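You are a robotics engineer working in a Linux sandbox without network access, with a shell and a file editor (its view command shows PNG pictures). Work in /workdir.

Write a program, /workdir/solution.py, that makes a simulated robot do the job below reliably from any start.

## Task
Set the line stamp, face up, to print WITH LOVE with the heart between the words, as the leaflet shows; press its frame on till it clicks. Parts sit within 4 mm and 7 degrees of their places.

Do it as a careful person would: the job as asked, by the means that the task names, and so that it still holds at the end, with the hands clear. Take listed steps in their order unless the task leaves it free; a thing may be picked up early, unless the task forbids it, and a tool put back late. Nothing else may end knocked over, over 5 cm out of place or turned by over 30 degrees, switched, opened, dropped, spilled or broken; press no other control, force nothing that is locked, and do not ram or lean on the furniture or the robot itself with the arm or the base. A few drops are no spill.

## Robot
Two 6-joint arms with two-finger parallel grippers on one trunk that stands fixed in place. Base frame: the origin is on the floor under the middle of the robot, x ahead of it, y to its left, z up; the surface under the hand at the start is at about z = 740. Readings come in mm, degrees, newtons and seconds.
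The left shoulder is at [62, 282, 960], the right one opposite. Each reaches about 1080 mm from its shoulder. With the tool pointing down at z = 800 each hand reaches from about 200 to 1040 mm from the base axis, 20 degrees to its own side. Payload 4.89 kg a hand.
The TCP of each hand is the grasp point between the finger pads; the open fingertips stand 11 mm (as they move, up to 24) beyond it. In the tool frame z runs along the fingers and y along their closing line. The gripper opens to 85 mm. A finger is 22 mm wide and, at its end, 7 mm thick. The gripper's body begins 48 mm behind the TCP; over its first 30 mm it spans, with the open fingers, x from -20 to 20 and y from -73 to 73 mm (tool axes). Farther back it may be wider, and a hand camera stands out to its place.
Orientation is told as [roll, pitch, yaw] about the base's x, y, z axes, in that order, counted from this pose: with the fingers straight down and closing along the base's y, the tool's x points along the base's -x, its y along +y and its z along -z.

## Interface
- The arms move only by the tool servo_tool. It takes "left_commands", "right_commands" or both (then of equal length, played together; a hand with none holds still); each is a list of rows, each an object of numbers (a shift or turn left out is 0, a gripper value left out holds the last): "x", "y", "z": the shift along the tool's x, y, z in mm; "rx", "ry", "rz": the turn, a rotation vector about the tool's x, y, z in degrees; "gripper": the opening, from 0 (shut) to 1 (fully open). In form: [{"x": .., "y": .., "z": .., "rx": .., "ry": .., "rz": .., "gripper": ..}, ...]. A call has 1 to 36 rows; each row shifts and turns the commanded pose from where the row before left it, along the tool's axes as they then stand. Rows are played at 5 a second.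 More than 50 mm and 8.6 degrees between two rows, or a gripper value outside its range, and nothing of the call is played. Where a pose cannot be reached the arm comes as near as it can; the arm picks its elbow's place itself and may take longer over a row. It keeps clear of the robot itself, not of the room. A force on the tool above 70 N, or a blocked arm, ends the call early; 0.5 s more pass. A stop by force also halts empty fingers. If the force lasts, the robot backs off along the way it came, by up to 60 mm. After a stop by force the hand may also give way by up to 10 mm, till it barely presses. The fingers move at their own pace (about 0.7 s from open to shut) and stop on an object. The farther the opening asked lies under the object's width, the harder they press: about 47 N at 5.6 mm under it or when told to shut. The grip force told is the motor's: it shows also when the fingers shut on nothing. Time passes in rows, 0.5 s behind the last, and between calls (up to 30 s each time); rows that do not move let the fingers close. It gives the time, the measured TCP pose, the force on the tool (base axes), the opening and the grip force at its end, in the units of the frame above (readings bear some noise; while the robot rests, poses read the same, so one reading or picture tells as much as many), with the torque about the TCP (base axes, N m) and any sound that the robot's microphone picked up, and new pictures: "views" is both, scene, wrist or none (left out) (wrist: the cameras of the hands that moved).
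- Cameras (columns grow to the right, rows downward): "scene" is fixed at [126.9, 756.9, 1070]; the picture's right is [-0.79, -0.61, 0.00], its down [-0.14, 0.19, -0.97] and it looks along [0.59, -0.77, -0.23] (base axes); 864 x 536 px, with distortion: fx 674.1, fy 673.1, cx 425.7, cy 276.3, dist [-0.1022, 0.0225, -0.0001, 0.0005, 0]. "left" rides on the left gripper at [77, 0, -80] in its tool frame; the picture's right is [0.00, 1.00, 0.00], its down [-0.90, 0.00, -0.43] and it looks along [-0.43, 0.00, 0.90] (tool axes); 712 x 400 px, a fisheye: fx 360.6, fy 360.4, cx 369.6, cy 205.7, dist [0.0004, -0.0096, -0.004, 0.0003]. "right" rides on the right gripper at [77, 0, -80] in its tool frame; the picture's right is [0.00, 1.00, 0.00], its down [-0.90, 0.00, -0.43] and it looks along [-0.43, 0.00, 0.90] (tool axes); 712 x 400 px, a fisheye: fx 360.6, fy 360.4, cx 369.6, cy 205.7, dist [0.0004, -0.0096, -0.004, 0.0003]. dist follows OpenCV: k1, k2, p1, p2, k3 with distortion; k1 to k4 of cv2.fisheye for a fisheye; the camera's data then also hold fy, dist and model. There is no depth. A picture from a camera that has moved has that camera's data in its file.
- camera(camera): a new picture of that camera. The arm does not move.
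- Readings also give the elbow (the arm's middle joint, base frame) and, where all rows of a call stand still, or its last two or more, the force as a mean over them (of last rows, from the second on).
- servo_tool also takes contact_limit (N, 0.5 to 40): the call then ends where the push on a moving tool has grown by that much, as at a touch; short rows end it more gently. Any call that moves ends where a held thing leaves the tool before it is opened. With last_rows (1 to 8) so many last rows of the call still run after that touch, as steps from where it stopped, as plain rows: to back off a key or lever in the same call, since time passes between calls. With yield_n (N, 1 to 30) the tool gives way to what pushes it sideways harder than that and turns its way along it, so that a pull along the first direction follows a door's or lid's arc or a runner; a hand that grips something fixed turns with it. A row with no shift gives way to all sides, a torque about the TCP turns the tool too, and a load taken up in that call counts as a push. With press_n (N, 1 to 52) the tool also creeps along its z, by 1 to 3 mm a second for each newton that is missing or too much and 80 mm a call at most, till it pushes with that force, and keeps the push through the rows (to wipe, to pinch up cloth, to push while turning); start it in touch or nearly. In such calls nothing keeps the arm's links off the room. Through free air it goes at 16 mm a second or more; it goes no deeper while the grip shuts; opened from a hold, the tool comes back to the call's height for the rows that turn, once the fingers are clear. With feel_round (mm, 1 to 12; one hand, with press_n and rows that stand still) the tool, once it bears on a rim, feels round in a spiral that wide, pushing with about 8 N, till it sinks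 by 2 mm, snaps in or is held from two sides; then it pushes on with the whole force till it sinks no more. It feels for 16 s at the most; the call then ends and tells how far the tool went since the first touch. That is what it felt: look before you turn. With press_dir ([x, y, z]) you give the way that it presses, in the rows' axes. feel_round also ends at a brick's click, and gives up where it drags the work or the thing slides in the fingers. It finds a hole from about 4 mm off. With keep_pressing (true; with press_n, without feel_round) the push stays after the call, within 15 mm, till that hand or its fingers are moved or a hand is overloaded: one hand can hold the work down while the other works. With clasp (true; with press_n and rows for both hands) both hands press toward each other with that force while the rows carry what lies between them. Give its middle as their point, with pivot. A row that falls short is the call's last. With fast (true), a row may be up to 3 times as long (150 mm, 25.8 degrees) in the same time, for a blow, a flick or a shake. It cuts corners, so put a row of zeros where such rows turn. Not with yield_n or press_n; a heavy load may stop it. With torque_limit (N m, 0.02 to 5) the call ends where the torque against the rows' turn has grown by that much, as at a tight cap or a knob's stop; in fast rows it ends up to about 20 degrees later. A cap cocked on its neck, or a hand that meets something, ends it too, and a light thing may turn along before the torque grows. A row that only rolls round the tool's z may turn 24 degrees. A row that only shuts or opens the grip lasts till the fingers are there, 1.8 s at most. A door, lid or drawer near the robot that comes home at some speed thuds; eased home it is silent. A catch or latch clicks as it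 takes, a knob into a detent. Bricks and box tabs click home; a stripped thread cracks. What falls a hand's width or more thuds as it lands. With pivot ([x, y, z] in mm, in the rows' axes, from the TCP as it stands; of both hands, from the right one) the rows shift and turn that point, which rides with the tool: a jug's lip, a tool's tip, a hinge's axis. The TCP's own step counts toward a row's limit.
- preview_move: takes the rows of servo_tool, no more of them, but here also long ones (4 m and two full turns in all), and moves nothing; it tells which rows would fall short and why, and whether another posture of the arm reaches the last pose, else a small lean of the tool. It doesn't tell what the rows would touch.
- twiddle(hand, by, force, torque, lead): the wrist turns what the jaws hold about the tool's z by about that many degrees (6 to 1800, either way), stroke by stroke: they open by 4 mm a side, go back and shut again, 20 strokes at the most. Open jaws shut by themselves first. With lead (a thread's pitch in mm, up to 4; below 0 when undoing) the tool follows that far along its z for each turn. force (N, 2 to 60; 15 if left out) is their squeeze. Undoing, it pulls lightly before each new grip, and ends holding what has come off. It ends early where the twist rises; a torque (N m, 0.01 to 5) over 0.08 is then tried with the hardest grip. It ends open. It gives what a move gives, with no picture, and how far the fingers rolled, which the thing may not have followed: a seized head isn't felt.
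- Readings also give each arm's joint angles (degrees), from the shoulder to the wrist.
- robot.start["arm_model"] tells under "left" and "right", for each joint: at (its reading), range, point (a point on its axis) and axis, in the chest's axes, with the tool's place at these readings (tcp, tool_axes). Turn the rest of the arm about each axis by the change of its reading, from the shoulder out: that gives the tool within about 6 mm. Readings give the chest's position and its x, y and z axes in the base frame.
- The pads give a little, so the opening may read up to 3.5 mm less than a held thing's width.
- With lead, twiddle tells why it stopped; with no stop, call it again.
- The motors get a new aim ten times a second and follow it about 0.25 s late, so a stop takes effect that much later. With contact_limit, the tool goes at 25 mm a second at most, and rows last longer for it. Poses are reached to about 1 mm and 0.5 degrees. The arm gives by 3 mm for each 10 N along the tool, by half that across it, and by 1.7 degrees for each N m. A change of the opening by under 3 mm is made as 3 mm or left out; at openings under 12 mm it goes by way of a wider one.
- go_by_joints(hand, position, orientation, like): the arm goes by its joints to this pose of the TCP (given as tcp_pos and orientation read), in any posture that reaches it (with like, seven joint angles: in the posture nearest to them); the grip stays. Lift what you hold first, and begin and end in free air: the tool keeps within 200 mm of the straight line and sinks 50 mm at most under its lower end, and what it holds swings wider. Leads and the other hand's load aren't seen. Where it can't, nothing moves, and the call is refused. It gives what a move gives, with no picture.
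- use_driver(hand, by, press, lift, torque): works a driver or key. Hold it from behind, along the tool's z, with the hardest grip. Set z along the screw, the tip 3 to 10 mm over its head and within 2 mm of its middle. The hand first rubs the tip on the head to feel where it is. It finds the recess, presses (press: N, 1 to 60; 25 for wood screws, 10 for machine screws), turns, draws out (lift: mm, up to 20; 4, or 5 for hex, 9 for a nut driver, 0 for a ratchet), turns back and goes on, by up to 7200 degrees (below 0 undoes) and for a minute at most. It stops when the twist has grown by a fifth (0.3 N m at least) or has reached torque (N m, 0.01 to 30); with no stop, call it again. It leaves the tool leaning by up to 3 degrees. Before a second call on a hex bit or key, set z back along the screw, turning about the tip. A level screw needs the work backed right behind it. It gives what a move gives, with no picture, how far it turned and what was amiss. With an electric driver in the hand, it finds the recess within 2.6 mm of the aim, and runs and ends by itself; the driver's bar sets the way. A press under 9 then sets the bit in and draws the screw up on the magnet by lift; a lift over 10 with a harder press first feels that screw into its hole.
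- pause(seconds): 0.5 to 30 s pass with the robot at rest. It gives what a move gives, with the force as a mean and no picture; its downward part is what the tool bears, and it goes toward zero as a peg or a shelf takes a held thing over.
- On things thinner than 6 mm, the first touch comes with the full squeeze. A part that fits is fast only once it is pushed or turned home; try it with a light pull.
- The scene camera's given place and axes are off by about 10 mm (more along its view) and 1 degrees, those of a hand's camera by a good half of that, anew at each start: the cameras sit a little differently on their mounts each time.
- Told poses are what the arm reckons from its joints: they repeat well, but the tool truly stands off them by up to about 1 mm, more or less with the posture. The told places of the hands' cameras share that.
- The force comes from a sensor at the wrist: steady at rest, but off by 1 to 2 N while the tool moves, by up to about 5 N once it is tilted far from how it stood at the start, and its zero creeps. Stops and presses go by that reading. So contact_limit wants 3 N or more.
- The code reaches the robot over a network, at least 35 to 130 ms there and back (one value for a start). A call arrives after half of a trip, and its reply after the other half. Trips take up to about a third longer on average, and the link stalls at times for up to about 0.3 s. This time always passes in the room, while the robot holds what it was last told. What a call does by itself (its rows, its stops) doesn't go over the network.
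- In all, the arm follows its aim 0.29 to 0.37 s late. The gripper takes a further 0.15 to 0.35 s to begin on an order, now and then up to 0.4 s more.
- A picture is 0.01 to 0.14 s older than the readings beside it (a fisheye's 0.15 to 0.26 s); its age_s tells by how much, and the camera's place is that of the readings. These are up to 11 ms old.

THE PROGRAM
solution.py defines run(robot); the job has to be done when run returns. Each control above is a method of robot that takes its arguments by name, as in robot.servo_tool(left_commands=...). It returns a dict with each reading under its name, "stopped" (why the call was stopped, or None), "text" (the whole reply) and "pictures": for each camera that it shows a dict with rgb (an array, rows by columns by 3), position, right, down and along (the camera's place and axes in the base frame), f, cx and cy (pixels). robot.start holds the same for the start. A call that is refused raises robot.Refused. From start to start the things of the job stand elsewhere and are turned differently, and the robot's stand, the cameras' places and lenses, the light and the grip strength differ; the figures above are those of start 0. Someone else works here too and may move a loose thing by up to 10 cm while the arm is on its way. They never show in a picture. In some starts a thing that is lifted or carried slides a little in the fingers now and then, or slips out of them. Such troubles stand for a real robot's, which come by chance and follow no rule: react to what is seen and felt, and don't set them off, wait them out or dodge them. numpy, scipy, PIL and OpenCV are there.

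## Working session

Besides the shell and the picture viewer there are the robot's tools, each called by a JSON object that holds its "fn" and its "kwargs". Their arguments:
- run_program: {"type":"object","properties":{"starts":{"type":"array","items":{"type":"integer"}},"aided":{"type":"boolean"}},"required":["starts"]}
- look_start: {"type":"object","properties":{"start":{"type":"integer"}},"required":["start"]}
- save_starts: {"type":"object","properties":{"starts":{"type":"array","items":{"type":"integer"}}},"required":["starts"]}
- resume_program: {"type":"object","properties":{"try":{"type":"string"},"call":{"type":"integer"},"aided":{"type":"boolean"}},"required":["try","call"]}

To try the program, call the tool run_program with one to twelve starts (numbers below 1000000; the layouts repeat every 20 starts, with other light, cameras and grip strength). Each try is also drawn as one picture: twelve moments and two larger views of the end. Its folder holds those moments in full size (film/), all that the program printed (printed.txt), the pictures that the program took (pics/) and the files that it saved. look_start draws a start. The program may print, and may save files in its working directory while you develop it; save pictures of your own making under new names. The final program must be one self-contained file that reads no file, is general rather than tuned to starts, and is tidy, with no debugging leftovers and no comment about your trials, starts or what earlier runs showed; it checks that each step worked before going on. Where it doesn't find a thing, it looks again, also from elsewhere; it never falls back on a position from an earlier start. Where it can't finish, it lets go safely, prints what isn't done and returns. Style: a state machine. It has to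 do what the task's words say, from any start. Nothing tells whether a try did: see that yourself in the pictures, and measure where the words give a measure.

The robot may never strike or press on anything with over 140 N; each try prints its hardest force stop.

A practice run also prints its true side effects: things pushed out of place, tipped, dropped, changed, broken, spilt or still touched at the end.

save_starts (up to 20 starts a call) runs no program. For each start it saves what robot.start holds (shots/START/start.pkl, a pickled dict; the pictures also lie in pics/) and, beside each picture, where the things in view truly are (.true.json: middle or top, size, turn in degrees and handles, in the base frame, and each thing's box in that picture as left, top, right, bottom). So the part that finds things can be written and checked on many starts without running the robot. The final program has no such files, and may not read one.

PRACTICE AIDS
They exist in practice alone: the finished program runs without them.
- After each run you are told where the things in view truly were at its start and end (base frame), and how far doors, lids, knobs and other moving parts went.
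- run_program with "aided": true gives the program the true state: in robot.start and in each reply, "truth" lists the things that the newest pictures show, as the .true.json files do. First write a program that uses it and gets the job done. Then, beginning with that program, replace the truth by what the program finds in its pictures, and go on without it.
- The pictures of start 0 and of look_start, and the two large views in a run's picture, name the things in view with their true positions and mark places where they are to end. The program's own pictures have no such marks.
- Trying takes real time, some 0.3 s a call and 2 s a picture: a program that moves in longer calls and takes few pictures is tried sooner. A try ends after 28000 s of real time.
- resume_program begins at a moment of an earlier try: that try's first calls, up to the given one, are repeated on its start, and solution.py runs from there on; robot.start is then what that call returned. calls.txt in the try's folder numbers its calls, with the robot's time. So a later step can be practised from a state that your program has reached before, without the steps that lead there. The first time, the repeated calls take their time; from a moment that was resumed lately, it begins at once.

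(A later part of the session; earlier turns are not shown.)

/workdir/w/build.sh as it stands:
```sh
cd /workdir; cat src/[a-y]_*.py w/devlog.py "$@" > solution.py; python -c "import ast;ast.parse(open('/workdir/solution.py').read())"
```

```bash
cd /workdir; cat src/e_plan.py
```

```text
# ------------------------------------------------------------------- planning

CEILING = TABLE + 44
MARGIN, SPREAD, SQUEEZE, HOVER = 1.5, 10.0, 5.6, 35.0
STEEPEST = 52.0
LEANS = [(0.0, 0.0)] + [(angle * np.cos(a), angle * np.sin(a))
                        for angle in (15, 30) for a in np.radians(range(0, 360, 45))]

# The tool's pose in the part's frame, the width held, and how much wider the fingers open.
Grasp = namedtuple("Grasp", "tool width spread", defaults=[SPREAD])
Plan = namedtuple("Plan", "hand grasp")


class Obstacles:
    """Boxes to keep clear of."""

    def __init__(self, bodies):
        pairs = [(inverse(pose), limits) for pose, boxes in bodies for limits in boxes]
        self.frames, self.boxes = (np.array(part, float) for part in zip(*pairs))

    def clearance(self, centres, radii=0.0):
        local = centres @ self.frames[:, :3, :3].transpose(0, 2, 1) + self.frames[:, None, :3, 3]
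        gaps = np.maximum(self.boxes[:, None, 0] - local, local - self.boxes[:, None, 1])
        return norm(gaps.clip(0)).min(0) - radii

    def allow(self, hand, tools, opening, load=None):
        return (all(map(hand.reaches, tools)) and
                all(self.clearance(*hand.spheres(tool, opening, load)).min() > MARGIN for tool in tools))


def variants(name, pose):
    """The poses in which a part looks just as in this one."""
    return [pose, pose @ turn(z=180)] if name in SAME_WHEN_TURNED else [pose]


def backed_off(tool):
    return tool @ shift(z=-HOVER)


def clamped(shape, pose):
    """A part's pose in the tool's frame once the fingers have centred it."""
    across = max(np.vstack([pose[:3, :2].T, -pose[:3, :2].T]), key=lambda axis: axis[1])
    straighten = np.degrees(np.cross(across, [0, 1, 0]))
    return nudged(shape, pose, np.r_[0, -apply(pose, shape.middle)[1], 0, straighten])


def setting_grasp(name):
    """The grasp that sets a part: above the rim, and clear of the block set before.

    The camera is then over the free end of the channel, or over the frame's nearer end.
    """
    if name == "frame":
        return Grasp(upright((-20, 0, 2 + fingertip(OUTSIDE[1])), 0), OUTSIDE[1])
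    along = WIDTHS[name] / 2 - 1.5 - FINGER_WIDTH / 2
    return Grasp(upright((along, 0, 12 + fingertip(NECK_DEPTH)), 0), NECK_DEPTH)


def can_set(name, grasp):
    """Whether a part can be set as it sits in the fingers."""
    wanted = setting_grasp(name)
    if grasp.width != wanted.width or not near(grasp.tool, wanted.tool, 16, 15):
        return False
    fingers = apply(grasp.tool, corners(finger_boxes(grasp.width, TIP_THICKNESS))).reshape(-1, 3)
    if name == "frame":
        return fingers[:, 2].min() > 0
    beside = fingers[fingers[:, 2] < BLOCK_HEIGHT]
    return (len(beside) > 0 and beside[:, 0].max() < WIDTHS[name] / 2 + 0.3
            and beside[:, 2].min() > RIM_HEIGHT - FLOOR_HEIGHT + 0.8)


@functools.cache
def other_grasps(name, *ups):
    """Grasps that suit the part with each of the directions `ups` on top, the best first."""
    if name == "frame":
        return [Grasp(tool, OUTSIDE[1]) for tool in (setting_grasp(name).tool,
                                                     turn(z=180) @ setting_grasp(name).tool)]
    shape, ups = BLOCKS[name], np.array(ups)
    floors = (shape.hull @ ups.T).min(0)
    ticks = np.arange(-14.5, 15)
    across, along = (a.ravel() for a in np.meshgrid(np.arange(-15, 16, 2.5), np.arange(-10, 15, 2)))
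    found = []
    for closing, camera, angle in itertools.product((0, 90), (0, 180), range(0, 360, 15)):
        axes = shift(*shape.middle) @ turn(z=closing) @ turn(y=angle) @ turn(z=camera) @ DOWN
        tilt = max(between(-axes[:3, 2], up) for up in ups)
        if tilt > STEEPEST:
            continue
        x, z = (a.ravel() for a in np.meshgrid(ticks, ticks))
        cells = apply(axes, np.c_[x, 0 * x, z])
        depths = np.where(cells[:, 2] < FOOT_HEIGHT, FOOT_DEPTH, NECK_DEPTH)
        widths = shape.contains(cells) * (WIDTHS[name] if closing else depths)
        inside = np.minimum(FINGER_WIDTH / 2 - abs(x - across[:, None]), along[:, None] - z)
        width = (widths * (inside > -2.5)).max(1)
        area = ((inside > 0) & (widths == width[:, None]) & (widths > 0)).sum(1)
        tips = np.array([(i * FINGER_WIDTH / 2, j * 24, 0) for i in (-1, 1) for j in (-1, 1)])
        tips = apply(axes, tips + np.c_[across, 0 * along, along][:, None])
        room = (tips @ ups.T - floors).min((1, 2))
        cost = tilt - area.clip(0, 130) / 3 - 2 * room.clip(0, 9)
        for k, spread in itertools.product(np.flatnonzero((area > 45) & (room > 2)), (SPREAD, 7)):
            tool = axes @ shift(x=across[k], z=along[k] - fingertip(width[k]))
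            found.append((cost[k] - 8 * spread, Grasp(tool, float(width[k]), spread)))
    return [grasp for _, grasp in sorted(found, key=lambda pair: pair[0])]


class World:
    """Where things are believed to be, and the moves that this allows."""

    def __init__(self, hands, bench):
        self.hands, self.bench, self.mount = hands, bench, np.eye(4)
        self.loose = {}
        self.row = {}
        self.failed = []

    def slot(self, name, gap=0.0):
        """A part's place on the mount, a block's `gap` short of the one before it."""
        if name == "frame":
            return self.mount @ shift(z=LEDGE_HEIGHT)
        return self.mount @ shift(*SLOTS[name]) @ shift(x=-gap)

    def loose_end(self):
        """How far the block set last stands short of its place."""
        for name, pose in reversed(self.row.items()):
            return max(0.0, (inverse(self.mount @ pose) @ self.slot(name))[0, 3])
        return 0.0

    def on_mount(self, name):
        return covers(self.mount, OUTSIDE + 10, apply(self.loose[name], SHAPES[name].middle))

    def height_at(self, point):
        """The height of what a part lying here would rest on."""
        stamp = self.parts(self.loose)
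        depth, _, _ = cast(np.r_[point[:2], CEILING], -UP[None], stamp)
        return max(self.bench.height_at(point), round(CEILING - depth[0], 1))

    @staticmethod
    def like(known, pose):
        """A long part's pose, turned end for end if it is more like the known one so."""
        return pose if pose[:3, 0] @ known[:3, 0] > 0 else pose @ turn(z=180)

    def refit_mount(self, views, rough, slack, others=()):
        """Fits the mount with its blocks near a rough pose; tells whether it is there."""
        others = [*others, *self.bench.screens(), *self.parts(stamp=False)]
        shape = SET_MOUNT if len(self.row) == len(ORDER) else MOUNT
        if shape is MOUNT:
            others += [(rough @ pose, BLOCKS[name].boxes) for name, pose in self.row.items()]
        found = best_fit(views, shape, abreast(rough), slack, others=others)
        if found.score > FAIR:
            self.mount = found.pose
        return found.score > FAIR

    def refit_block(self, view, name):
        """Fits a block of the row; tells whether it stands in its place."""
        slot = self.slot(name)
        found = best_fit([view], BLOCKS[name], [slot, self.slot(name, 3)], SEATED,
                         others=self.parts([name]), axes=slot)
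        stands = found.score > FAIR and near(found.pose, slot, 3.5, 5)
        if stands:
            self.row[name] = inverse(self.mount) @ found.pose
        return stands

    def find_mount(self, views):
        """Seeks the mount anywhere in the views; tells whether it was found."""
        rough = self.bench.find_long_part(views, MOUNT)
        poses = [] if rough is None else [self.like(self.mount, rough) @ shift(x=x) for x in (0, -4, 4)]
        return any(self.refit_mount(views, pose, FLAT) for pose in [*poses, self.mount])

    def find_frame(self, views):
        """Seeks the frame, flat on something or aslant; tells whether it was found."""
        rough, screens = self.bench.find_long_part(views, FRAME), self.bench.screens()
        if rough is None:
            return False
        heights = (RAIL_HEIGHT, 0, PLATE_HEIGHT, RIM_HEIGHT, FLOOR_HEIGHT + NECK_HEIGHT - SKIRT_HEIGHT)
        poses = [pose for height in heights for pose in abreast(raised(rough, height))]
        flat = best_fit(views, FRAME, poses, FLAT, others=screens)
        free = fit(views, FRAME, flat.pose, FREE, (8, 6, 6, 4, 4, 3, 2, 2), screens)
        found = flat if flat.score > free.score - 0.1 else free
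        if found.score > FAIR:
            self.loose["frame"] = found.pose
        return found.score > FAIR

    def parts(self, without=(), stamp=True):
        """The loose parts as bodies, with the mount and what is set in it."""
        poses = dict(self.loose)
        if stamp:
            poses.update({name: self.mount @ pose for name, pose in self.row.items()})
        bodies = [(pose, SHAPES[name].boxes) for name, pose in poses.items() if name not in without]
        if stamp:
            bodies.append((self.mount, MOUNT.boxes))
        return bodies

    def obstacles(self, without=(), stamp=True):
        return Obstacles(self.bench.bodies() + self.parts(without, stamp))

    def airspace(self):
        """What bounds a move across the bench, over all that lies on it."""
        return Obstacles(self.bench.bodies() + [(self.bench.mat, [box(*MAT, 0, CEILING - TABLE)])])

    def has_failed(self, hand, tool):
        return any(hand is other and near(tool, pose, 12, 10) for other, pose in self.failed)

    def route(self, hand, goal, opening, load=None):
        """Poses up, across and down to the goal, as low as is clear; or None."""
        airspace, step = self.airspace(), ROW_SHIFT if load is None else ROW_SHIFT / 2
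        start, ends = hand.pose, []
        for tool in (start, goal):
            centres, radii = hand.spheres(tool, opening, load)
            ends.append(raised(tool, max(0.0, CEILING + 3 - (centres[:, 2] - radii).min())))
        for higher, nearer in itertools.product((0, 20, 60, 150, 250), (0, 100, 200, 300)):
            stops = [raised(end, higher) for end in ends]
            if nearer:
                stops[1:1] = [shift(x=min(0, max(-nearer, 450 - stop[0, 3]))) @ stop for stop in stops]
            legs = [hand.glide(a, b, step) for a, b in itertools.pairwise([start, *stops, goal])]
            across = [pose for leg in legs[1:-1] for pose in leg]
            if airspace.allow(hand, across, opening, load):
                return [pose for leg in legs for pose in leg]
        return None

    def viewpoint(self, active, target, opening, toward=UP, unlike=None, distance=160.0, yaws=range(0, 360, 30)):
        """A hand, and a pose in which its camera sees the target; or None.

        It looks from about the direction `toward`, and well aside from the point `unlike`.
        """
        options = []
        for hand, yaw, lean, sight in itertools.product(self.hands, yaws, LEANS, (8, 22)):
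            tool = upright((0, 0, 0), yaw, lean)
            line = (tool @ turn(y=-sight))[:3, 2]
            tool[:3, 3] = target - distance * line - tool[:3, :3] @ hand.camera[:3, 3]
            cost = between(-line, toward) + 0.5 * norm(lean) + 0.06 * abs(wrap(yaw)) + 25 * (hand is not active)
            if unlike is None or between(-line, unlike - target) > 25:
                options.append((cost, hand, tool, line))
        airspace, screens = self.airspace(), self.bench.screens()
        for _, hand, tool, line in sorted(options, key=lambda option: option[0]):
            if (not self.has_failed(hand, tool) and airspace.allow(hand, [tool], opening)
                    and cast(target - distance * line, line[None], screens)[0] > distance - 15):
                return hand, tool
        return None

    def can_grasp(self, hand, grasp, pose, obstacles):
        """Whether a hand can take a part at this pose, or leave it there."""
        tool = pose @ grasp.tool
        return (not self.has_failed(hand, tool) and hand.reaches(raised(tool, 55))
                and obstacles.allow(hand, [tool, backed_off(tool)], grasp.width + grasp.spread))

    def setting_place(self, hand, name, grasp):
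        """The pose on the mount to which a hand can bring a part in this grasp, or None."""
        obstacles = self.obstacles([name], stamp=False)
        places = variants(name, self.slot(name)) if name == "frame" else [self.slot(name)]
        places.sort(key=lambda place: abs(hand.posture(place @ grasp.tool)[1]))
        return next((place for place in places if self.can_grasp(hand, grasp, place, obstacles)), None)

    def direct_plan(self, name, pose, hands, obstacles):
        """A plan that takes a part from this pose straight to the mount, or None."""
        grasp = setting_grasp(name)
        for hand in hands:
            for variant in sorted(variants(name, pose), key=lambda v: abs(hand.posture(v @ grasp.tool)[1])):
                if (self.can_grasp(hand, grasp, variant, obstacles)
                        and self.setting_place(hand, name, grasp) is not None):
                    return Plan(hand, Grasp(inverse(pose) @ variant @ grasp.tool, grasp.width))
        return None

    def free_spots(self, name, count=8):
        """Flat places with room all round, near the mount and far from the last failures."""
        bench, radius = self.bench, norm(SHAPES[name].hull[:, :2]).max()
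        x, y = np.meshgrid(*(np.arange(radius + 35 - side / 2, side / 2 - radius - 35, 15) for side in MAT))
        spots = apply(bench.mat, np.c_[x.ravel(), y.ravel(), np.zeros(x.size)])
        on_board = covers(bench.board, BOARD - 2 * radius - 40, spots)
        spots[on_board, 2] += PLATE_HEIGHT
        spots = spots[on_board | ~covers(bench.board, BOARD + 2 * radius + 40, spots)]
        bodies = bench.screens() + self.parts([name]) + [(bench.rest, [box(*REST, 0, RAIL_HEIGHT)])]
        room = Obstacles(bodies).clearance(spots + 5 * UP) - radius
        merit = room.clip(0, 70) - 0.1 * norm(spots[:, :2] - (600, self.mount[1, 3]))
        chosen = []
        for spot in spots[room > 15][np.argsort(-merit[room > 15])]:
            if len(chosen) < count and all(norm(spot - other) > 50 for other in chosen):
                chosen.append(spot)
        return chosen

    def staging_places(self, name, attitudes):
        """Poses on free spots from which the part can go on: to the mount, or onto its foot."""
        obstacles, places = self.obstacles([name]), []
        for spot, attitude, yaw in itertools.product(
                self.free_spots(name), attitudes, sorted(range(-180, 180, 30), key=abs)):
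            pose = resting(SHAPES[name], turn(z=yaw) @ attitude, spot)
            if slope(attitude[:3, 2]) < 1:
                useful = self.direct_plan(name, pose, self.hands, obstacles)
            else:
                useful = any(self.can_grasp(hand, grasp, pose, obstacles) for hand in self.hands
                             for grasp in other_grasps(name, tuple(attitude[2, :3]), tuple(UP))[:8])
            if useful:
                places.append(pose)
        return places

    def stages(self, name, pose):
        """The attitudes in which a part may be put down on its way, the better ones first."""
        if name == "frame":
            return UPRIGHT
        lying = [a for a in ON_FRONT if a[2, :3] @ pose[2, :3] > 0.9]
        return UPRIGHT + ON_SIDE + lying

    def plan(self, name, active, due):
        """The hand and grasp with which a loose part comes nearest to being set, or None.

        A part that is not yet due is only moved out of the way.
        """
        pose, obstacles = self.loose[name], self.obstacles([name])
        hands = sorted(self.hands, key=lambda hand: hand is not active)
        plan = self.direct_plan(name, pose, hands, obstacles) if due else None
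        for attitude in self.stages(name, pose) if plan is None else []:
            grasps = other_grasps(name, tuple(pose[2, :3]), tuple(attitude[2, :3]))
            if self.on_mount(name) and slope(attitude[:3, 2]) < 1:
                grasps = [setting_grasp(name), *grasps]
            plans = (Plan(hand, grasp) for grasp in grasps for hand in hands)
            plans = list(itertools.islice((p for p in plans if self.can_grasp(*p, pose, obstacles)), 40))
            places = self.staging_places(name, [attitude]) if plans else []
            for plan, place in itertools.product(plans, places):
                if self.can_grasp(*plan, place, obstacles):
                    return plan
            plan = None
        return plan

    def staging_place(self, hand, name, grasp, origin):
        """Where a hand can put down the part that it took from `origin`, or None."""
        obstacles = self.obstacles([name])
        for attitude in self.stages(name, origin):
            if slope(-(attitude @ grasp.tool)[:3, 2]) < STEEPEST + 8:
                for place in self.staging_places(name, [attitude]):
                    if self.can_grasp(hand, grasp, place, obstacles):
                        return place
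        return None
```

```bash
cd /workdir; head -c 28000 src/f_job.py
```

```text
# -------------------------------------------------------------------- the job

OVERVIEW = [(520, 360), (740, 360), (740, 140), (520, 100)]
OVERVIEW_HEIGHT = 1060.0
NARROW, PRESSING = NECK_DEPTH + SPREAD, 28.0
DEPTH, PLAY = RIM_HEIGHT - FLOOR_HEIGHT, CHANNEL[0] - sum(WIDTHS.values())
GAP, TOUCH = 3.0, 5.0
ASIDE = (0.0, 0.0, 0.5, -0.5, 1.0, -1.0)
PUSHES = (12, 20, 30, 40, 50)


class GiveUp(Exception):
    """The job cannot be finished."""


class Setback(Exception):
    """A move did not go as planned; the job goes on from what is then seen and felt."""


class Job:
    """The state machine. Each state does one step, checks it and returns the next state."""

    def __init__(self, robot):
        self.robot = robot
        self.hands = [Hand(robot, name) for name in ("left", "right")]
        self.hand = self.world = None
        self.spots, self.doubts = [], []
        self.name = self.plan = self.grasp = self.origin = self.place = None
        self.tries = Counter()

    def run(self):
        state = self.survey
        try:
            while state is not None:
                try:
                    state = state()
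                except Setback:
                    state = self.recover
        except (GiveUp, self.robot.Refused) as reason:
            left = ORDER[len(self.world.row):] if self.world else ORDER
            print(f"Not done ({reason}). Still to be set: {', '.join([*left, 'frame'])}.")
        self.wind_up()

    def wind_up(self):
        """Puts down what is still held and takes the hands away."""
        if self.grasp is not None:
            with contextlib.suppress(Setback, self.robot.Refused):
                self.put_down()
        if self.grasp is not None:
            with contextlib.suppress(Setback, self.robot.Refused):
                self.stand(raised(self.held_pose(), TABLE - self.held_pose()[2, 3]))
        with contextlib.suppress(Setback, self.robot.Refused):
            self.park()

    # ---- shared steps

    def count(self, what, limit):
        """Counts a try and returns how many went before it."""
        self.tries[what] += 1
        if self.tries[what] > limit:
            raise GiveUp(f"{what}: no success in {limit} tries")
        return self.tries[what] - 1

    def due(self):
        """The part that the leaflet asks for next."""
        return [*ORDER, "frame"][len(self.world.row)]

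    def load(self):
        return None if self.grasp is None else apply(inverse(self.grasp.tool), SHAPES[self.name].hull)

    def held_pose(self):
        return self.hand.pose @ inverse(self.grasp.tool)

    def holds(self):
        return self.hand.squeeze > 8 and self.hand.opening > self.grasp.width - SQUEEZE + 1

    def travel(self, hand, goal, opening=None):
        """Brings a hand to a pose, after the other one has made room."""
        if hand is not self.hand:
            self.park()
            self.hand = hand
        if self.world is None:
            poses = hand.glide(hand.pose, goal)
        else:
            poses = self.world.route(hand, goal, max(opening or 0, hand.opening), self.load())
        if poses is None or hand.follow(poses, opening, still=1)["stopped"] or not near(hand.pose, goal, 6, 3):
            if self.world is not None and (self.grasp is None or self.holds()):
                self.world.failed.append((hand, goal))
            raise Setback

    def park(self):
        if self.hand is not None and not near(self.hand.pose, self.hand.rest, 20, 10):
            self.travel(self.hand, self.hand.rest)

    def look(self, target, opening=NARROW, **wishes):
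        """A view of a point, or None where no hand gets one."""
        choice = self.world.viewpoint(self.hand, target, opening, **wishes)
        if choice is None:
            return None
        self.travel(*choice, opening)
        return self.hand.picture()

    def bring(self, pose, step, limit=TOUCH, leeway=0.6):
        """Moves the held part toward a pose, gently; tells whether it touched something.

        A turn under `leeway` is left out, since small turns unsettle the arm.
        """
        goal, held = pose @ self.grasp.tool, self.held_pose()
        if near(held, pose, np.inf, leeway):
            goal = shift(*(pose - held)[:3, 3]) @ self.hand.pose
        reply = self.hand.move(goal, step, contact_limit=limit)
        if not self.holds():
            raise Setback
        return bool(reply["stopped"])

    def line_up(self, place, heights, leeway=0.6):
        """Steps down through `heights` till the held part hangs right over a place.

        The arm overshoots small corrections, so each step makes only half of one.
        """
        for height in heights:
            miss = (self.held_pose() - place)[:3, 3]
            if near(self.held_pose(), raised(place, miss[2]), 0.3, leeway):
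                break
            self.bring(shift(*miss[:2] / 2 * (norm(miss[:2]) < 1.2), height) @ place, 3, leeway=leeway)

    def stand(self, place):
        """Lowers the held part till it bears, and lets it go; returns its pose."""
        if not self.bring(raised(place, 5), 3):
            self.bring(raised(place, -4), 1, 4)
        return self.let_go()

    def let_go(self):
        """Opens the fingers a little and draws them back; returns where the part was left."""
        pose, opening, self.grasp = self.held_pose(), self.grasp.width + self.grasp.spread, None
        self.hand.grip(opening)
        self.hand.move(backed_off(self.hand.pose), 12)
        return pose

    def see_held(self, view):
        """Updates the grasp from a view; tells whether the part still sits as it did.

        One view hardly tells a block's shift along the line of sight from a tilt. So it
        is taken to have slid along the fingers, unless a tilt fits clearly better.
        """
        if not self.holds():
            raise Setback
        shape, pose, pads = SHAPES[self.name], self.held_pose(), view.tool @ shift(z=15)
        slack = SLID_OR_TILTED if shape is FRAME else SLID
        options = dict(reaches=(4, 3, 2, 2), others=self.world.parts(), axes=view.tool)
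        found = fit([view], shape, pose, slack, **options)
        if found.score < GOOD:
            poses = [pads @ shift(z=z) @ turn(y=angle) @ inverse(pads) @ pose
                     for z, angle in itertools.product((0, 3, 6, 9), (0, -10, 10, -20, 20))]
            other = best_fit([view], shape, poses[1:], slack, **options)
            found = other if other.score > found.score + 0.1 else found
        if found.score > POOR:
            self.grasp = self.grasp._replace(tool=inverse(found.pose) @ view.tool)
        return found.score > POOR and near(found.pose, pose, 2.5, 2)

    def see_mount(self, view):
        held = [] if self.grasp is None else [(self.held_pose(), SHAPES[self.name].boxes)]
        return self.world.refit_mount([view], self.world.mount, NUDGED, held)

    # ---- finding things

    def overview(self):
        """Views of the whole bench from both hands, each time from other places."""
        round_ = self.count("finding all parts", 16)
        offset = np.array([-25 * (round_ % 3), 40 * ((round_ + 1) % 3 - 1)])
        if self.hand is None:
            for hand in self.hands:
                hand.move(raised(hand.pose, max(0, OVERVIEW_HEIGHT - hand.pose[2, 3])), opening=FULL_OPENING)
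            self.hand = self.hands[1]
        views = []
        for hand, (x, y) in itertools.product(self.hands, OVERVIEW + offset):
            self.travel(hand, upright((x, y * hand.side, OVERVIEW_HEIGHT), 0, (0, 8)), FULL_OPENING)
            views.append(hand.picture())
        return views

    def survey(self):
        """Finds the mount, the frame, and the spots where blocks not yet known may be."""
        views = self.overview()
        if self.world is None and calibrate(views):
            bench = Bench(views)
            self.world = World(self.hands, bench) if bench.rest is not None else None
        world = self.world
        if world is None or not world.find_frame(views) or not world.find_mount(views):
            return self.survey
        self.spots = list(world.bench.find_blocks(views, world.mount))
        for name in BLOCKS.keys() & world.loose:
            middle = apply(world.loose[name], BLOCKS[name].middle)
            unclaimed = [spot for spot in self.spots if norm(spot - middle) > 18]
            if len(unclaimed) == len(self.spots) and not world.on_mount(name):
                del world.loose[name]
            self.spots = unclaimed
        self.spots += [apply(world.mount, (x, 0, RIM_HEIGHT + 6)) for x in range(-75, 76, 30)]
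        return self.identify

    def missing(self):
        return [name for name in ORDER if name not in self.world.row and name not in self.world.loose]

    def identify(self):
        """Reads the block at the next spot, if it plainly stands there."""
        world = self.world
        if not self.missing() or len(self.doubts) >= len(self.missing()) or not self.spots:
            return self.puzzle
        spot = self.spots.pop(0)
        view = self.look(spot)
        if view is None:
            return self.identify
        names = ORDER[len(world.row):]
        found = read_block([view], world, spot, names, UPRIGHT, world.parts(world.loose))
        if found and found[0].score > GOOD and slope(found[0].pose[:3, 2]) < 1:
            world.loose[found[0].name] = found[0].pose
        else:
            self.doubts.append((spot, view))
        return self.identify

    def puzzle(self):
        """Makes out a block that leans or lies, from two sides, as one of those still missing."""
        world, names = self.world, self.missing()
        if not names:
            self.spots, self.doubts = [], []
        if not self.doubts:
            return self.identify if self.spots else self.choose
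        (spot, view), others = self.doubts.pop(0), world.parts()
        found = read_block([view], world, spot, names, ANY_WAY, others)
        if not found or found[0].score < POOR:
            return self.puzzle
        _, name, pose = found[0]
        spot = apply(pose, BLOCKS[name].middle)
        second = self.look(spot, toward=UP + pose[:3, 2], unlike=view.eye)
        if second is not None:
            found = read_block([view, second], world, spot, names, ANY_WAY, others)
        if found and found[0].score > FAIR:
            world.loose[found[0].name] = found[0].pose
        return self.puzzle

    def lost(self, pose):
        """Forgets where the part in work is; it is sought first where it was last."""
        self.world.loose.pop(self.name, None)
        self.spots = [] if self.name == "frame" else [np.r_[pose[:2, 3], self.world.height_at(pose[:3, 3]) + 15]]
        return self.identify

    def seek_mount(self):
        """Looks round, with the part in hand, for a mount that is not where it was."""
        world, views = self.world, []
        self.count("finding the mount", 6)
        for x, y in (-60, 0), (-100, 90), (-100, -90), (20, 0):
            tool = upright(world.mount[:3, 3] + (x, y, 130), 0)
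            if world.airspace().allow(self.hand, [tool], self.hand.opening):
                self.travel(self.hand, tool)
                views.append(self.hand.picture())
                if world.find_mount(views):
                    break
        return self.inspect

    # ---- fetching a part

    def choose(self):
        """Goes on with the next part in the leaflet's order, once it is known where that is."""
        if self.missing() or "frame" not in self.world.loose:
            return self.survey
        return self.check_row if self.due() == "frame" else self.devise

    def devise(self):
        """Plans how to grasp the part that is due, or another one that is in its way."""
        world, due = self.world, self.due()
        self.count(f"fetching {due}", 20)
        others = sorted(BLOCKS.keys() & world.loose.keys() - {due},
                        key=lambda name: norm((world.loose[name] - world.loose[due])[:3, 3]))
        for self.name in [*filter(world.on_mount, reversed(others)), due, *others[:2]]:
            self.plan = world.plan(self.name, self.hand, self.name == due)
            if self.plan is not None:
                return self.approach
        raise GiveUp(f"no way to grasp {due}")

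    def approach(self):
        """Hovers over the part and looks whether it still lies as it did."""
        world, (hand, grasp) = self.world, self.plan
        known = world.loose[self.name]
        self.travel(hand, backed_off(known @ grasp.tool), grasp.width + grasp.spread)
        view, others = hand.picture(), world.parts([self.name])
        if self.name == "frame":
            found = best_fit([view], FRAME, abreast(known), FLAT, others=others)
        else:
            found = fit_block([view], world, self.name, known, others)
        if found.score < FAIR:
            return self.lost(known)
        world.loose[self.name] = found.pose
        return self.pick if near(found.pose, known, 5, 6) else self.devise

    def pick(self):
        """Goes down round the part, shuts the fingers and lifts."""
        (hand, grasp), shape = self.plan, SHAPES[self.name]
        self.origin = self.place = self.world.loose[self.name]
        tool = self.origin @ grasp.tool
        hand.move(tool @ shift(z=-HOVER + 8))
        if hand.move(tool, 4, contact_limit=TOUCH + 2)["stopped"] and not near(hand.pose, tool, 1.5, 2):
            hand.move(backed_off(tool), 12)
            self.world.failed.append((hand, tool))
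            return self.lost(self.origin)
        hand.grip(grasp.width - SQUEEZE)
        self.grasp = grasp._replace(tool=inverse(clamped(shape, inverse(hand.pose) @ self.origin)))
        del self.world.loose[self.name]
        if self.holds():
            hand.move(raised(hand.pose, CEILING + 4 - apply(self.origin, shape.hull)[:, 2].min()), 12)
        return self.inspect

    def inspect(self):
        """Looks how the part sits in the fingers, and picks the place to bring it to."""
        world, hand = self.world, self.hand
        seen = self.see_held(hand.picture()) or self.see_held(hand.picture())
        for pose in variants(self.name, self.held_pose()) if seen and self.name == self.due() else []:
            grasp = self.grasp._replace(tool=inverse(pose) @ hand.pose)
            place = world.setting_place(hand, self.name, grasp) if can_set(self.name, grasp) else None
            if place is not None:
                self.grasp, self.place = grasp, place
                return self.carry
        return self.put_down

    def put_down(self):
        """Stands the part on a free spot, to be taken anew."""
        place = self.world.staging_place(self.hand, self.name, self.grasp, self.origin)
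        place = self.origin if place is None else place
        self.travel(self.hand, raised(place, 36) @ self.grasp.tool)
        pose = self.stand(place)
        if self.name != "frame":
            return self.lost(pose)
        self.world.loose["frame"] = place
        return self.choose

    def recover(self):
        """After a slip or a stopped move: goes on with what the fingers hold, or seeks it."""
        self.count("getting over slips and stopped moves", 40)
        if self.grasp is None:
            return self.survey if self.world is None else self.identify
        if self.holds():
            return self.inspect
        return self.lost(self.let_go())

    # ---- setting a block

    def aim(self):
        """Where the held part is to go down; a block goes down a little short of the one before."""
        if self.name == "frame":
            return self.world.like(self.place, self.world.slot("frame"))
        return self.world.slot(self.name, GAP + self.world.loose_end())

    def height(self):
        """How far the held part hangs over its place."""
        return (self.held_pose() - self.aim())[2, 3]

    def carry(self):
        """Brings the part over its place and looks at both together."""
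        self.count(f"setting {self.name}", 12)
        self.travel(self.hand, raised(self.aim(), 32) @ self.grasp.tool)
        view = self.hand.picture()
        if not self.see_held(view):
            return self.inspect
        return self.lower if self.see_mount(view) else self.seek_mount

    def lower(self):
        """Lowers the part till it hangs just over where it has to fit, and looks again."""
        frame = self.name == "frame"
        for height in (28, 22 if frame else DEPTH + 6):
            if self.height() > height - 2 and self.bring(raised(self.aim(), height), 3):
                return self.withdraw
        view = self.hand.picture()
        if not (self.see_held(view) and self.see_mount(view)):
            return self.withdraw
        return self.fit_frame if frame else self.insert

    def withdraw(self):
        self.hand.move(raised(self.hand.pose, 32 - self.height()), 4)
        return self.inspect

    def insert(self):
        """Feels the block down to the channel's floor; after landing on the rim, tries aside."""
        slot, place = self.world.slot(self.name), self.aim()
        aside = ASIDE[self.count(f"fitting {self.name} in", 4 * len(ASIDE)) % len(ASIDE)]
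        if self.name == ORDER[-1]:
            self.bring(slot @ shift(1, 0, DEPTH + 6), 1)
            place = slot @ shift(x=(inverse(slot) @ self.held_pose())[0, 3] - PLAY / 2)
        self.line_up(place @ shift(y=aside), DEPTH + np.arange(5, 1, -1))
        self.bring(raised(self.held_pose(), -4 - self.height()), 1, 4)
        if self.height() < DEPTH / 2:
            return self.seat
        self.hand.move(raised(self.hand.pose, 8), 4)
        return self.withdraw if aside == ASIDE[-1] else self.lower

    def seat(self):
        """Slides the block up to the one before, and lets it go."""
        standing = self.held_pose()
        if self.name != ORDER[-1]:
            gap = (inverse(standing) @ self.world.slot(self.name))[0, 3]
            self.bring(raised(standing, 1.2), 2)
            self.bring(standing @ shift(gap + 1, 0, 1.2), 1)
            self.bring(raised(self.held_pose(), -1.2), 1, 4)
        self.let_go()
        return self.check_block

    def check_block(self):
        """Looks whether the block stands on the channel's floor, in its place."""
        world = self.world
        world.row = {name: shift(*SLOTS[name]) for name in [*world.row, self.name]}
        self.hand.move(self.hand.pose @ shift(x=20))
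        view = self.hand.picture()
        self.see_mount(view)
        if world.refit_block(view, self.name):
            return self.choose
        del world.row[self.name]
        return self.lost(world.slot(self.name))

    def check_row(self):
        """Reads the whole row; a block that two views miss is set again, with those after it."""
        world, unseen, eye = self.world, ORDER, None
        for _ in range(2):
            view = self.look(apply(world.mount, SET_MOUNT.middle), distance=200.0, unlike=eye)
            if view is None or not self.see_mount(view):
                return self.survey
            unseen, eye = [name for name in unseen if not world.refit_block(view, name)], view.eye
            if not unseen:
                return self.devise
        for self.name in reversed(ORDER[ORDER.index(unseen[0]):]):
            world.loose[self.name] = world.mount @ world.row.pop(self.name)
        return self.lost(world.loose[self.name])

    # ---- putting the frame on

    def fit_frame(self):
        """Lines the frame up and lowers it; where it lands on a block or the rim, feels round."""
        self.line_up(self.aim(), range(21, 15, -1), leeway=0.35)
        self.hand.snapped = False
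        self.bring(raised(self.held_pose(), -3 - self.height()), 1, 4)
        for _ in range(2):
            if self.height() > SKIRT_HEIGHT - 2:
                self.hand.follow([], still=3, press_n=5, feel_round=2)
        if not self.holds():
            raise Setback
        if self.height() > SKIRT_HEIGHT - 2:
            return self.withdraw
        self.world.loose["frame"] = self.let_go()
        return self.press

    def press(self):
        """Presses on both of the frame's rails with the fingertips, harder till it clicks."""
        world, hand = self.world, self.hand
        along = (0, -45, 45)[self.count("pressing the frame on", 6) % 3]
        if not self.see_frame_on(5, 3):
            return self.choose
        tool = self.aim() @ upright((along, 0, FRAME_HEIGHT + fingertip(PRESSING)), 0)
        self.travel(hand, raised(tool, 20), PRESSING)
        hand.move(raised(tool, 6), 4, contact_limit=TOUCH)
        hand.move(raised(tool, -3), 1, contact_limit=TOUCH)
        for force in PUSHES:
            hand.follow([], still=8, press_n=force)
            if hand.snapped:
                break
        hand.move(backed_off(tool), 4, opening=PRESSING + 4)
        return self.finish if hand.snapped else self.press

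    def see_frame_on(self, distance, angle):
        """Tells whether the frame is seen this near to its place on the mount."""
        world, view = self.world, self.hand.picture()
        self.see_mount(view)
        found = best_fit([view], FRAME, abreast(self.aim()), ON_MOUNT, others=world.parts(["frame"]))
        if found.score < FAIR:
            del world.loose["frame"]
            return False
        world.loose["frame"] = found.pose
        return near(found.pose, self.aim(), distance, angle)

    def finish(self):
        """Looks whether the frame has stayed down."""
        if not self.see_frame_on(2, 1.5):
            self.hand.snapped = False
            return self.press
        print("The stamp is set and its frame has clicked on.")
        return None


def run(robot):
    Job(robot).run()
```

```bash
cd /workdir; cat w/devlog.py; cat w/resume.py; cat w/dev.py | head -120; sh w/build.sh
```

```text
# ---- dev only: keeps every view, logs states, fits and moves
import pickle as _pickle, time as _time
np.set_printoptions(precision=2, suppress=True, linewidth=200)
_LOG = {"n": 0, "f": open("log.txt", "w"), "truth": {}, "t": 0}
def _log(*a): print(*a, file=_LOG["f"], flush=True)
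def _p(P): return np.r_[P[:3, 3], heading(P[:3, 0]), slope(P[:3, 2])].round(1)
_view_init = View.__init__
def _logged_view(self, picture, hand):
    _view_init(self, picture, hand)
    self.number = _LOG["n"] = _LOG["n"] + 1
    job = _LOG["job"]; w = job.world
    _pickle.dump(dict(picture={k: (cv2.imencode('.png', v)[1] if k == 'rgb' else v) for k, v in picture.items()}, name=hand.name, pose=hand.pose, opening=hand.opening,
                      camera=hand.camera, mat=hand.mat_colour, part=job.name, grasp=job.grasp and tuple(job.grasp), truth=dict(_LOG["truth"]), state=_LOG.get("state"),
                      world=w and dict(mount=w.mount, loose=dict(w.loose), row=dict(w.row), bench=w.bench.__dict__)), open(f"v{self.number:03d}.pkl", "wb"))
    _log("   view", self.number, hand.name)
View.__init__ = _logged_view
_follow = Hand.follow
def _logged_follow(self, poses, opening=None, still=0, **limits):
    r = _follow(self, poses, opening, still, **limits)
    _LOG["t"] = r["t"]
    for t in r.get("truth") or []: _LOG["truth"][t["name"]] = t
    snd = r.get("heard")
    if poses or opening is not None or snd or limits:
        err = (lambda e: np.r_[e[:3, 3], rotation_vector(e)].round(2))(inverse(poses[-1]) @ self.pose) if poses else ""
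        _log("   mv", self.name[0], len(poses), self.pose[:3, 3].round(1), "err", err, "op %.1f sq %.0f" % (self.opening, self.squeeze), "F", np.array(r[self.name + "_wrist_force"]), limits.get("contact_limit", ""), (r["stopped"] or "")[:70], snd or "")
    return r
Hand.follow = _logged_follow
def _wrap_fit(name):
    inner = globals()[name]
    def wrapped(*a, **k):
        _LOG["depth"] = _LOG.get("depth", 0) + 1
        r = inner(*a, **k); _LOG["depth"] -= 1
        if _LOG["depth"] == 0:
            if name == "read_block": _log("   read", [(g.name, round(float(g.score), 2), round(float(slope(g.pose[:3, 2])))) for g in r[:5]], _p(r[0].pose) if r else "")
            else:
                shape = a[2] if name == "fit_block" else next((k for k, v in {**SHAPES, "mount": MOUNT, "stamp": SET_MOUNT}.items() if v is a[1]), "?")
                start = a[3] if name == "fit_block" else a[2][0] if name == "best_fit" else a[2]
                e = inverse(start) @ r.pose
                _log("   fit", shape, "%.2f/%d" % (r.score, r.seen), _p(r.pose), "moved", np.r_[e[:3, 3], rotation_vector(e)].round(2))
        return r
    globals()[name] = wrapped
for _n in ("fit", "best_fit", "fit_block", "read_block"): _wrap_fit(_n)
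def _wrap_state(name):
    inner = getattr(Job, name)
    def wrapped(self):
        _LOG["job"] = self; _LOG["state"] = name
        _log(name.upper(), self.name, "t=%.0f cpu=%.0f" % (_LOG["t"], _time.process_time()))
        return inner(self)
    setattr(Job, name, wrapped)
for _n, _f in list(vars(Job).items()):
    if callable(_f) and _f.__code__.co_argcount == 1 and _n not in ("run", "load", "held_pose", "holds", "park", "let_go", "missing", "due", "aim", "height", "overview"): _wrap_state(_n)
_run = Job.run
def _logged_run(self):
    _LOG["job"] = self; _run(self)
Job.run = _logged_run

# ---- dev only: rebuilds a Job from a logged view
import glob as _glob
def resumed(robot, folder, number, start):
    real = robot.start
    class Proxy:
        def __getattr__(s, k): return getattr(robot, k)
    proxy = Proxy(); proxy.start = _pickle.load(open(f"/workdir/shots/{start % 20}/start.pkl", "rb")); proxy.Refused = robot.Refused
    job = Job(proxy); _LOG["job"] = job
    reply = robot.pause(seconds=0.5)
    hands = {h.name: h for h in job.hands}
    for n in range(1, number + 1):
        d = _pickle.load(open(f"/workdir/runs/{folder}/v{n:03d}.pkl", "rb"))
        h = hands[d["name"]]; h.camera, h.mat_colour = d["camera"], d["mat"]
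    for hand in job.hands: hand.read(reply)
    w = d["world"]; b = Bench.__new__(Bench); b.__dict__ = w["bench"]
    job.world = World(job.hands, b); job.world.mount = w["mount"]; job.world.loose, job.world.row = w["loose"], w["row"]
    job.hand, job.name, job.grasp = h, d["part"], d["grasp"] and Grasp(*d["grasp"])
    if job.grasp: job.place = job.held_pose(); job.origin = job.held_pose()
    return job

def go_on(job, state):
    job.survey, real = (lambda: (setattr(job, "survey", real), state)[1]), job.survey
    job.run()
import pickle,glob,sys,time,json
import numpy as np, cv2
np.set_printoptions(precision=2,suppress=True,linewidth=200)
_src=''.join(open(f).read() for f in sorted(glob.glob('/workdir/src/[a-y]_*.py')))
exec(compile(_src,'sol','exec'),globals())
DOWN0=np.diag([-1.,1,-1,1])
def tp(pos,ori):
    T=np.eye(4); T[:3,:3]=Rotation.from_euler('xyz',ori,degrees=True).as_matrix(); T[:3,3]=pos; return T@DOWN0
CAM0=np.eye(4); CAM0[:3,3]=[76.9,0,-80]; _a=np.radians(25.5); CAM0[:3,:3]=np.array([[0,1,0],[-np.cos(_a),0,-np.sin(_a)],[-np.sin(_a),0,np.cos(_a)]]).T
class FH:
    def __init__(s): s.camera=CAM0.copy(); s.opening=85.
def camT(p):
    T=np.eye(4); R=np.array([p['right'],p['down'],p['along']],float).T; u,_,vt=np.linalg.svd(R); T[:3,:3]=u@vt; T[:3,3]=p['position']; return T
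def oldview(f,hand,h='left',src='tcp'):
    p,tr,rd=pickle.load(open(f,'rb'))
    hand.pose=tp(rd[h+'_tcp_pos'],rd[h+'_orientation']) if src=='tcp' else camT(p)@inverse(CAM0)
    if src=='mix': hand.pose[:3,3]=rd[h+'_tcp_pos']
    hand.opening=rd[h+'_opening']
    v=View(p,hand); v.rgb=p['rgb']; return v,tr
def tpose(t):
    return level([t['centre'][0],t['centre'][1],t['foot_top_z'][0]],t['yaw'])
def overlay(v,items,sc=3,crop=None,others=(),gamma=.7):
    im=cv2.resize((255*(v.image/255.)**gamma).astype(np.uint8),None,fx=sc,fy=sc,interpolation=cv2.INTER_CUBIC)
    for shape,pose in items:
        hid=[] if shape is OPEN_FINGERS else [v.own_hand()]+[(p,s.boxes) for s,p in items if s is not shape and s is not OPEN_FINGERS]
        pts,px,n,br,ti,_,w=expected_edges(v,shape,pose,hid)
        for p,b,t in zip(px,br,ti):
            cv2.circle(im,tuple(np.int32(((p+.5)*sc-.5)*8)),8,(0,0,255) if t!=0 else (0,255,0) if b!=0 else (255,0,255),-1,cv2.LINE_AA,3)
    if crop is not None:
        c=np.int32(crop[0]*sc); r=int(crop[1]*sc); im=cv2.copyMakeBorder(im,2000,2000,2000,2000,0)[c[1]-r+2000:c[1]+r+2000,c[0]-r+2000:c[0]+r+2000]
    return np.ascontiguousarray(im)
def tile(ims,cols,f='/workdir/w/a.png'):
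    H=max(i.shape[0] for i in ims);W=max(i.shape[1] for i in ims)
    ims=[cv2.copyMakeBorder(i,0,H-i.shape[0],0,W-i.shape[1],0) for i in ims]
    while len(ims)%cols: ims.append(np.zeros_like(ims[0]))
    cv2.imwrite(f,np.vstack([np.hstack(ims[i:i+cols]) for i in range(0,len(ims),cols)])[:,:,::-1])
def joint(hand,groups,reaches,fingers=(),slack=(10,10,10,1,1,1)):
    """groups: list of [shape,pose,views,slack]"""
    n=6+6*len(groups); drift=np.zeros(n)
    for reach in reaches:
        R=[];M=[];W=[]
        for gi,g in list(enumerate(groups))+[(-1,[OPEN_FINGERS,None,fingers])]:
            for v in g[2]:
                pose=v.tool if gi<0 else g[1]
                m=match_edges(v,g[0],pose,reach)
                rows=np.zeros((len(m.rows),n))
                if gi>=0: rows[:,6+6*gi:12+6*gi]=m.rows
                arm=apply(pose,g[0].middle)-v.eye; C=v.camera[:3,:3]
                rows[:,:3]=-m.rows[:,:3]@C; rows[:,3:6]=-(m.rows[:,3:]+np.radians(np.cross(arm,m.rows[:,:3])))@C
                R.append(rows);M.append(m.misses);W.append(m.weights)
        R,M,W=map(np.concatenate,(R,M,W))
        st=robust_solve(R,M,W,reach/3,np.r_[slack,np.concatenate([g[3] for g in groups]) if groups else []],drift); drift+=st
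        hand.camera=hand.camera@shift(*st[:3])@turn(*st[3:6])
        for gi,g in enumerate(groups): g[1]=nudged(g[0],g[1],st[6+6*gi:12+6*gi])
    d=inverse(CAM0)@hand.camera
    r=M-R@st
    print('cam',d[:3,3],rotation_vector(d),'rms',np.sqrt((W*np.minimum(r*r,1)).sum()/W.sum()).round(4))
def edge_report(items,sym=(1,1,0)):
    """items: (shape,pose,view,key fn); solves the offset of each edge class"""
    acc={}
    for shape,pose,v,keyf in items:
        hid=[] if shape is OPEN_FINGERS else [v.own_hand()]
        pts=expected_edges(v,shape,pose,hid)[0]; m=match_edges(v,shape,pose,2)
        if not len(pts): continue
        L=apply(inverse(pose),pts); S=m.rows[:,:3]@pose[:3,:3]
        for l,s,mi,w in zip(L,S,m.misses,m.weights):
            d=norm(shape.points-l); k=d.argmin()
            if d[k]>.01: continue
            ax=int(shape.tangents[k].argmax()); sg=np.where(np.array(sym)>0,np.sign(l),1)
            key=keyf(ax,(l*sg).round(1)); 
            acc.setdefault(key,[]).append((np.delete(s*sg,ax),mi,w))
    for k in sorted(acc):
        A=np.array([a[0] for a in acc[k]]);b=np.array([a[1] for a in acc[k]]);w=np.array([a[2] for a in acc[k]])
        if w.sum()<8: continue
        x=robust_solve(A,b,w,.7,[1,1],np.zeros(2)); C=np.linalg.inv((A.T*w)@A+np.eye(2))
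        print(k,'n',len(b),'w %.2f'%w.mean(),'off',x,'sd',np.sqrt(np.diag(C))*.5)
kf=lambda ax,l:('xyz'[ax],)+tuple(float(q) for q in np.delete(l,ax))
def logview(f,hands):
    d=pickle.load(open(f,'rb')); p=dict(d['picture']); p['rgb']=cv2.imdecode(p['rgb'],1)
    if d['name'] not in hands:
        h=hands[d['name']]=FH(); h.name=d['name']; h.camera=d['camera'].copy(); h.mat_colour=d['mat']
    h=hands[d['name']]; h.pose=d['pose']; h.opening=d['opening']
    v=View(p,h); v.rgb=p['rgb']; return v
def survey(s):
    d=f'/workdir/runs/{"007" if s<10 else "008"}_start{s}'; H={}
    vs=[logview(f,H) for f in sorted(glob.glob(d+'/v*.pkl'))]
    for h in H.values(): h.mat_colour=mat_colour([v for v in vs if v.hand is h])
    T=pickle.load(open(d+'/truth.pkl','rb'))
    return vs,T,H

def survey2(s):
    import os
    vs,T,H=survey(s); f=f'/workdir/w/cam{s}.pkl'
    if not os.path.exists(f):
        for h in H.values():
            own=[v for v in vs if v.hand is h]; centre_camera(own); fit_camera(own,[],(4,3,2,2))
        pickle.dump({k:h.camera for k,h in H.items()},open(f,'wb'))
    for k,c in pickle.load(open(f,'rb')).items(): H[k].camera=c
    return vs,T,H
NAMES={'stamp frame':'frame','heart type block':'heart',**{f'letter {n.lower()} type block':n for n in 'WITHLOVE'}}
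class FakeRobot:
    def __init__(s,n): s.start=pickle.load(open(f'/workdir/shots/{n}/start.pkl','rb'))
def fake_world(s):
    import os
    vs,T,H=survey2(s); f=f'/workdir/w/bench{s}.pkl'
    if not os.path.exists(f): pickle.dump(Bench(vs).__dict__,open(f,'wb'))
    b=Bench.__new__(Bench); b.__dict__=pickle.load(open(f,'rb'))
    r=FakeRobot(s); hands=[Hand(r,'left'),Hand(r,'right')]
    m=tpose(T['stamp mount']); m=m if m[0,0]>0 else m@turn(z=180)
    w=World(hands,b); w.mount=m; w.loose={NAMES[k]:tpose(t) for k,t in T.items() if k in NAMES}
    return w,T
def runview(run,n):
    f=glob.glob(f'/workdir/runs/{run:03d}_*/v{n:03d}.pkl')[0] if isinstance(run,int) else f'/workdir/runs/{run}/v{n:03d}.pkl'
    v=logview(f,{}); v.d=pickle.load(open(f,'rb')); w=v.d['world']
    if w:
        b=Bench.__new__(Bench); b.__dict__=w['bench']; v.world=World([],b); v.world.mount=w['mount']; v.world.loose=w['loose']; v.world.row=w['row']
    return v
def crop(v,point,items=(),r=60,sc=4,gamma=.7):
    return overlay(v,list(items),sc,(v.project(np.asarray(point,float)),r),gamma=gamma)
```

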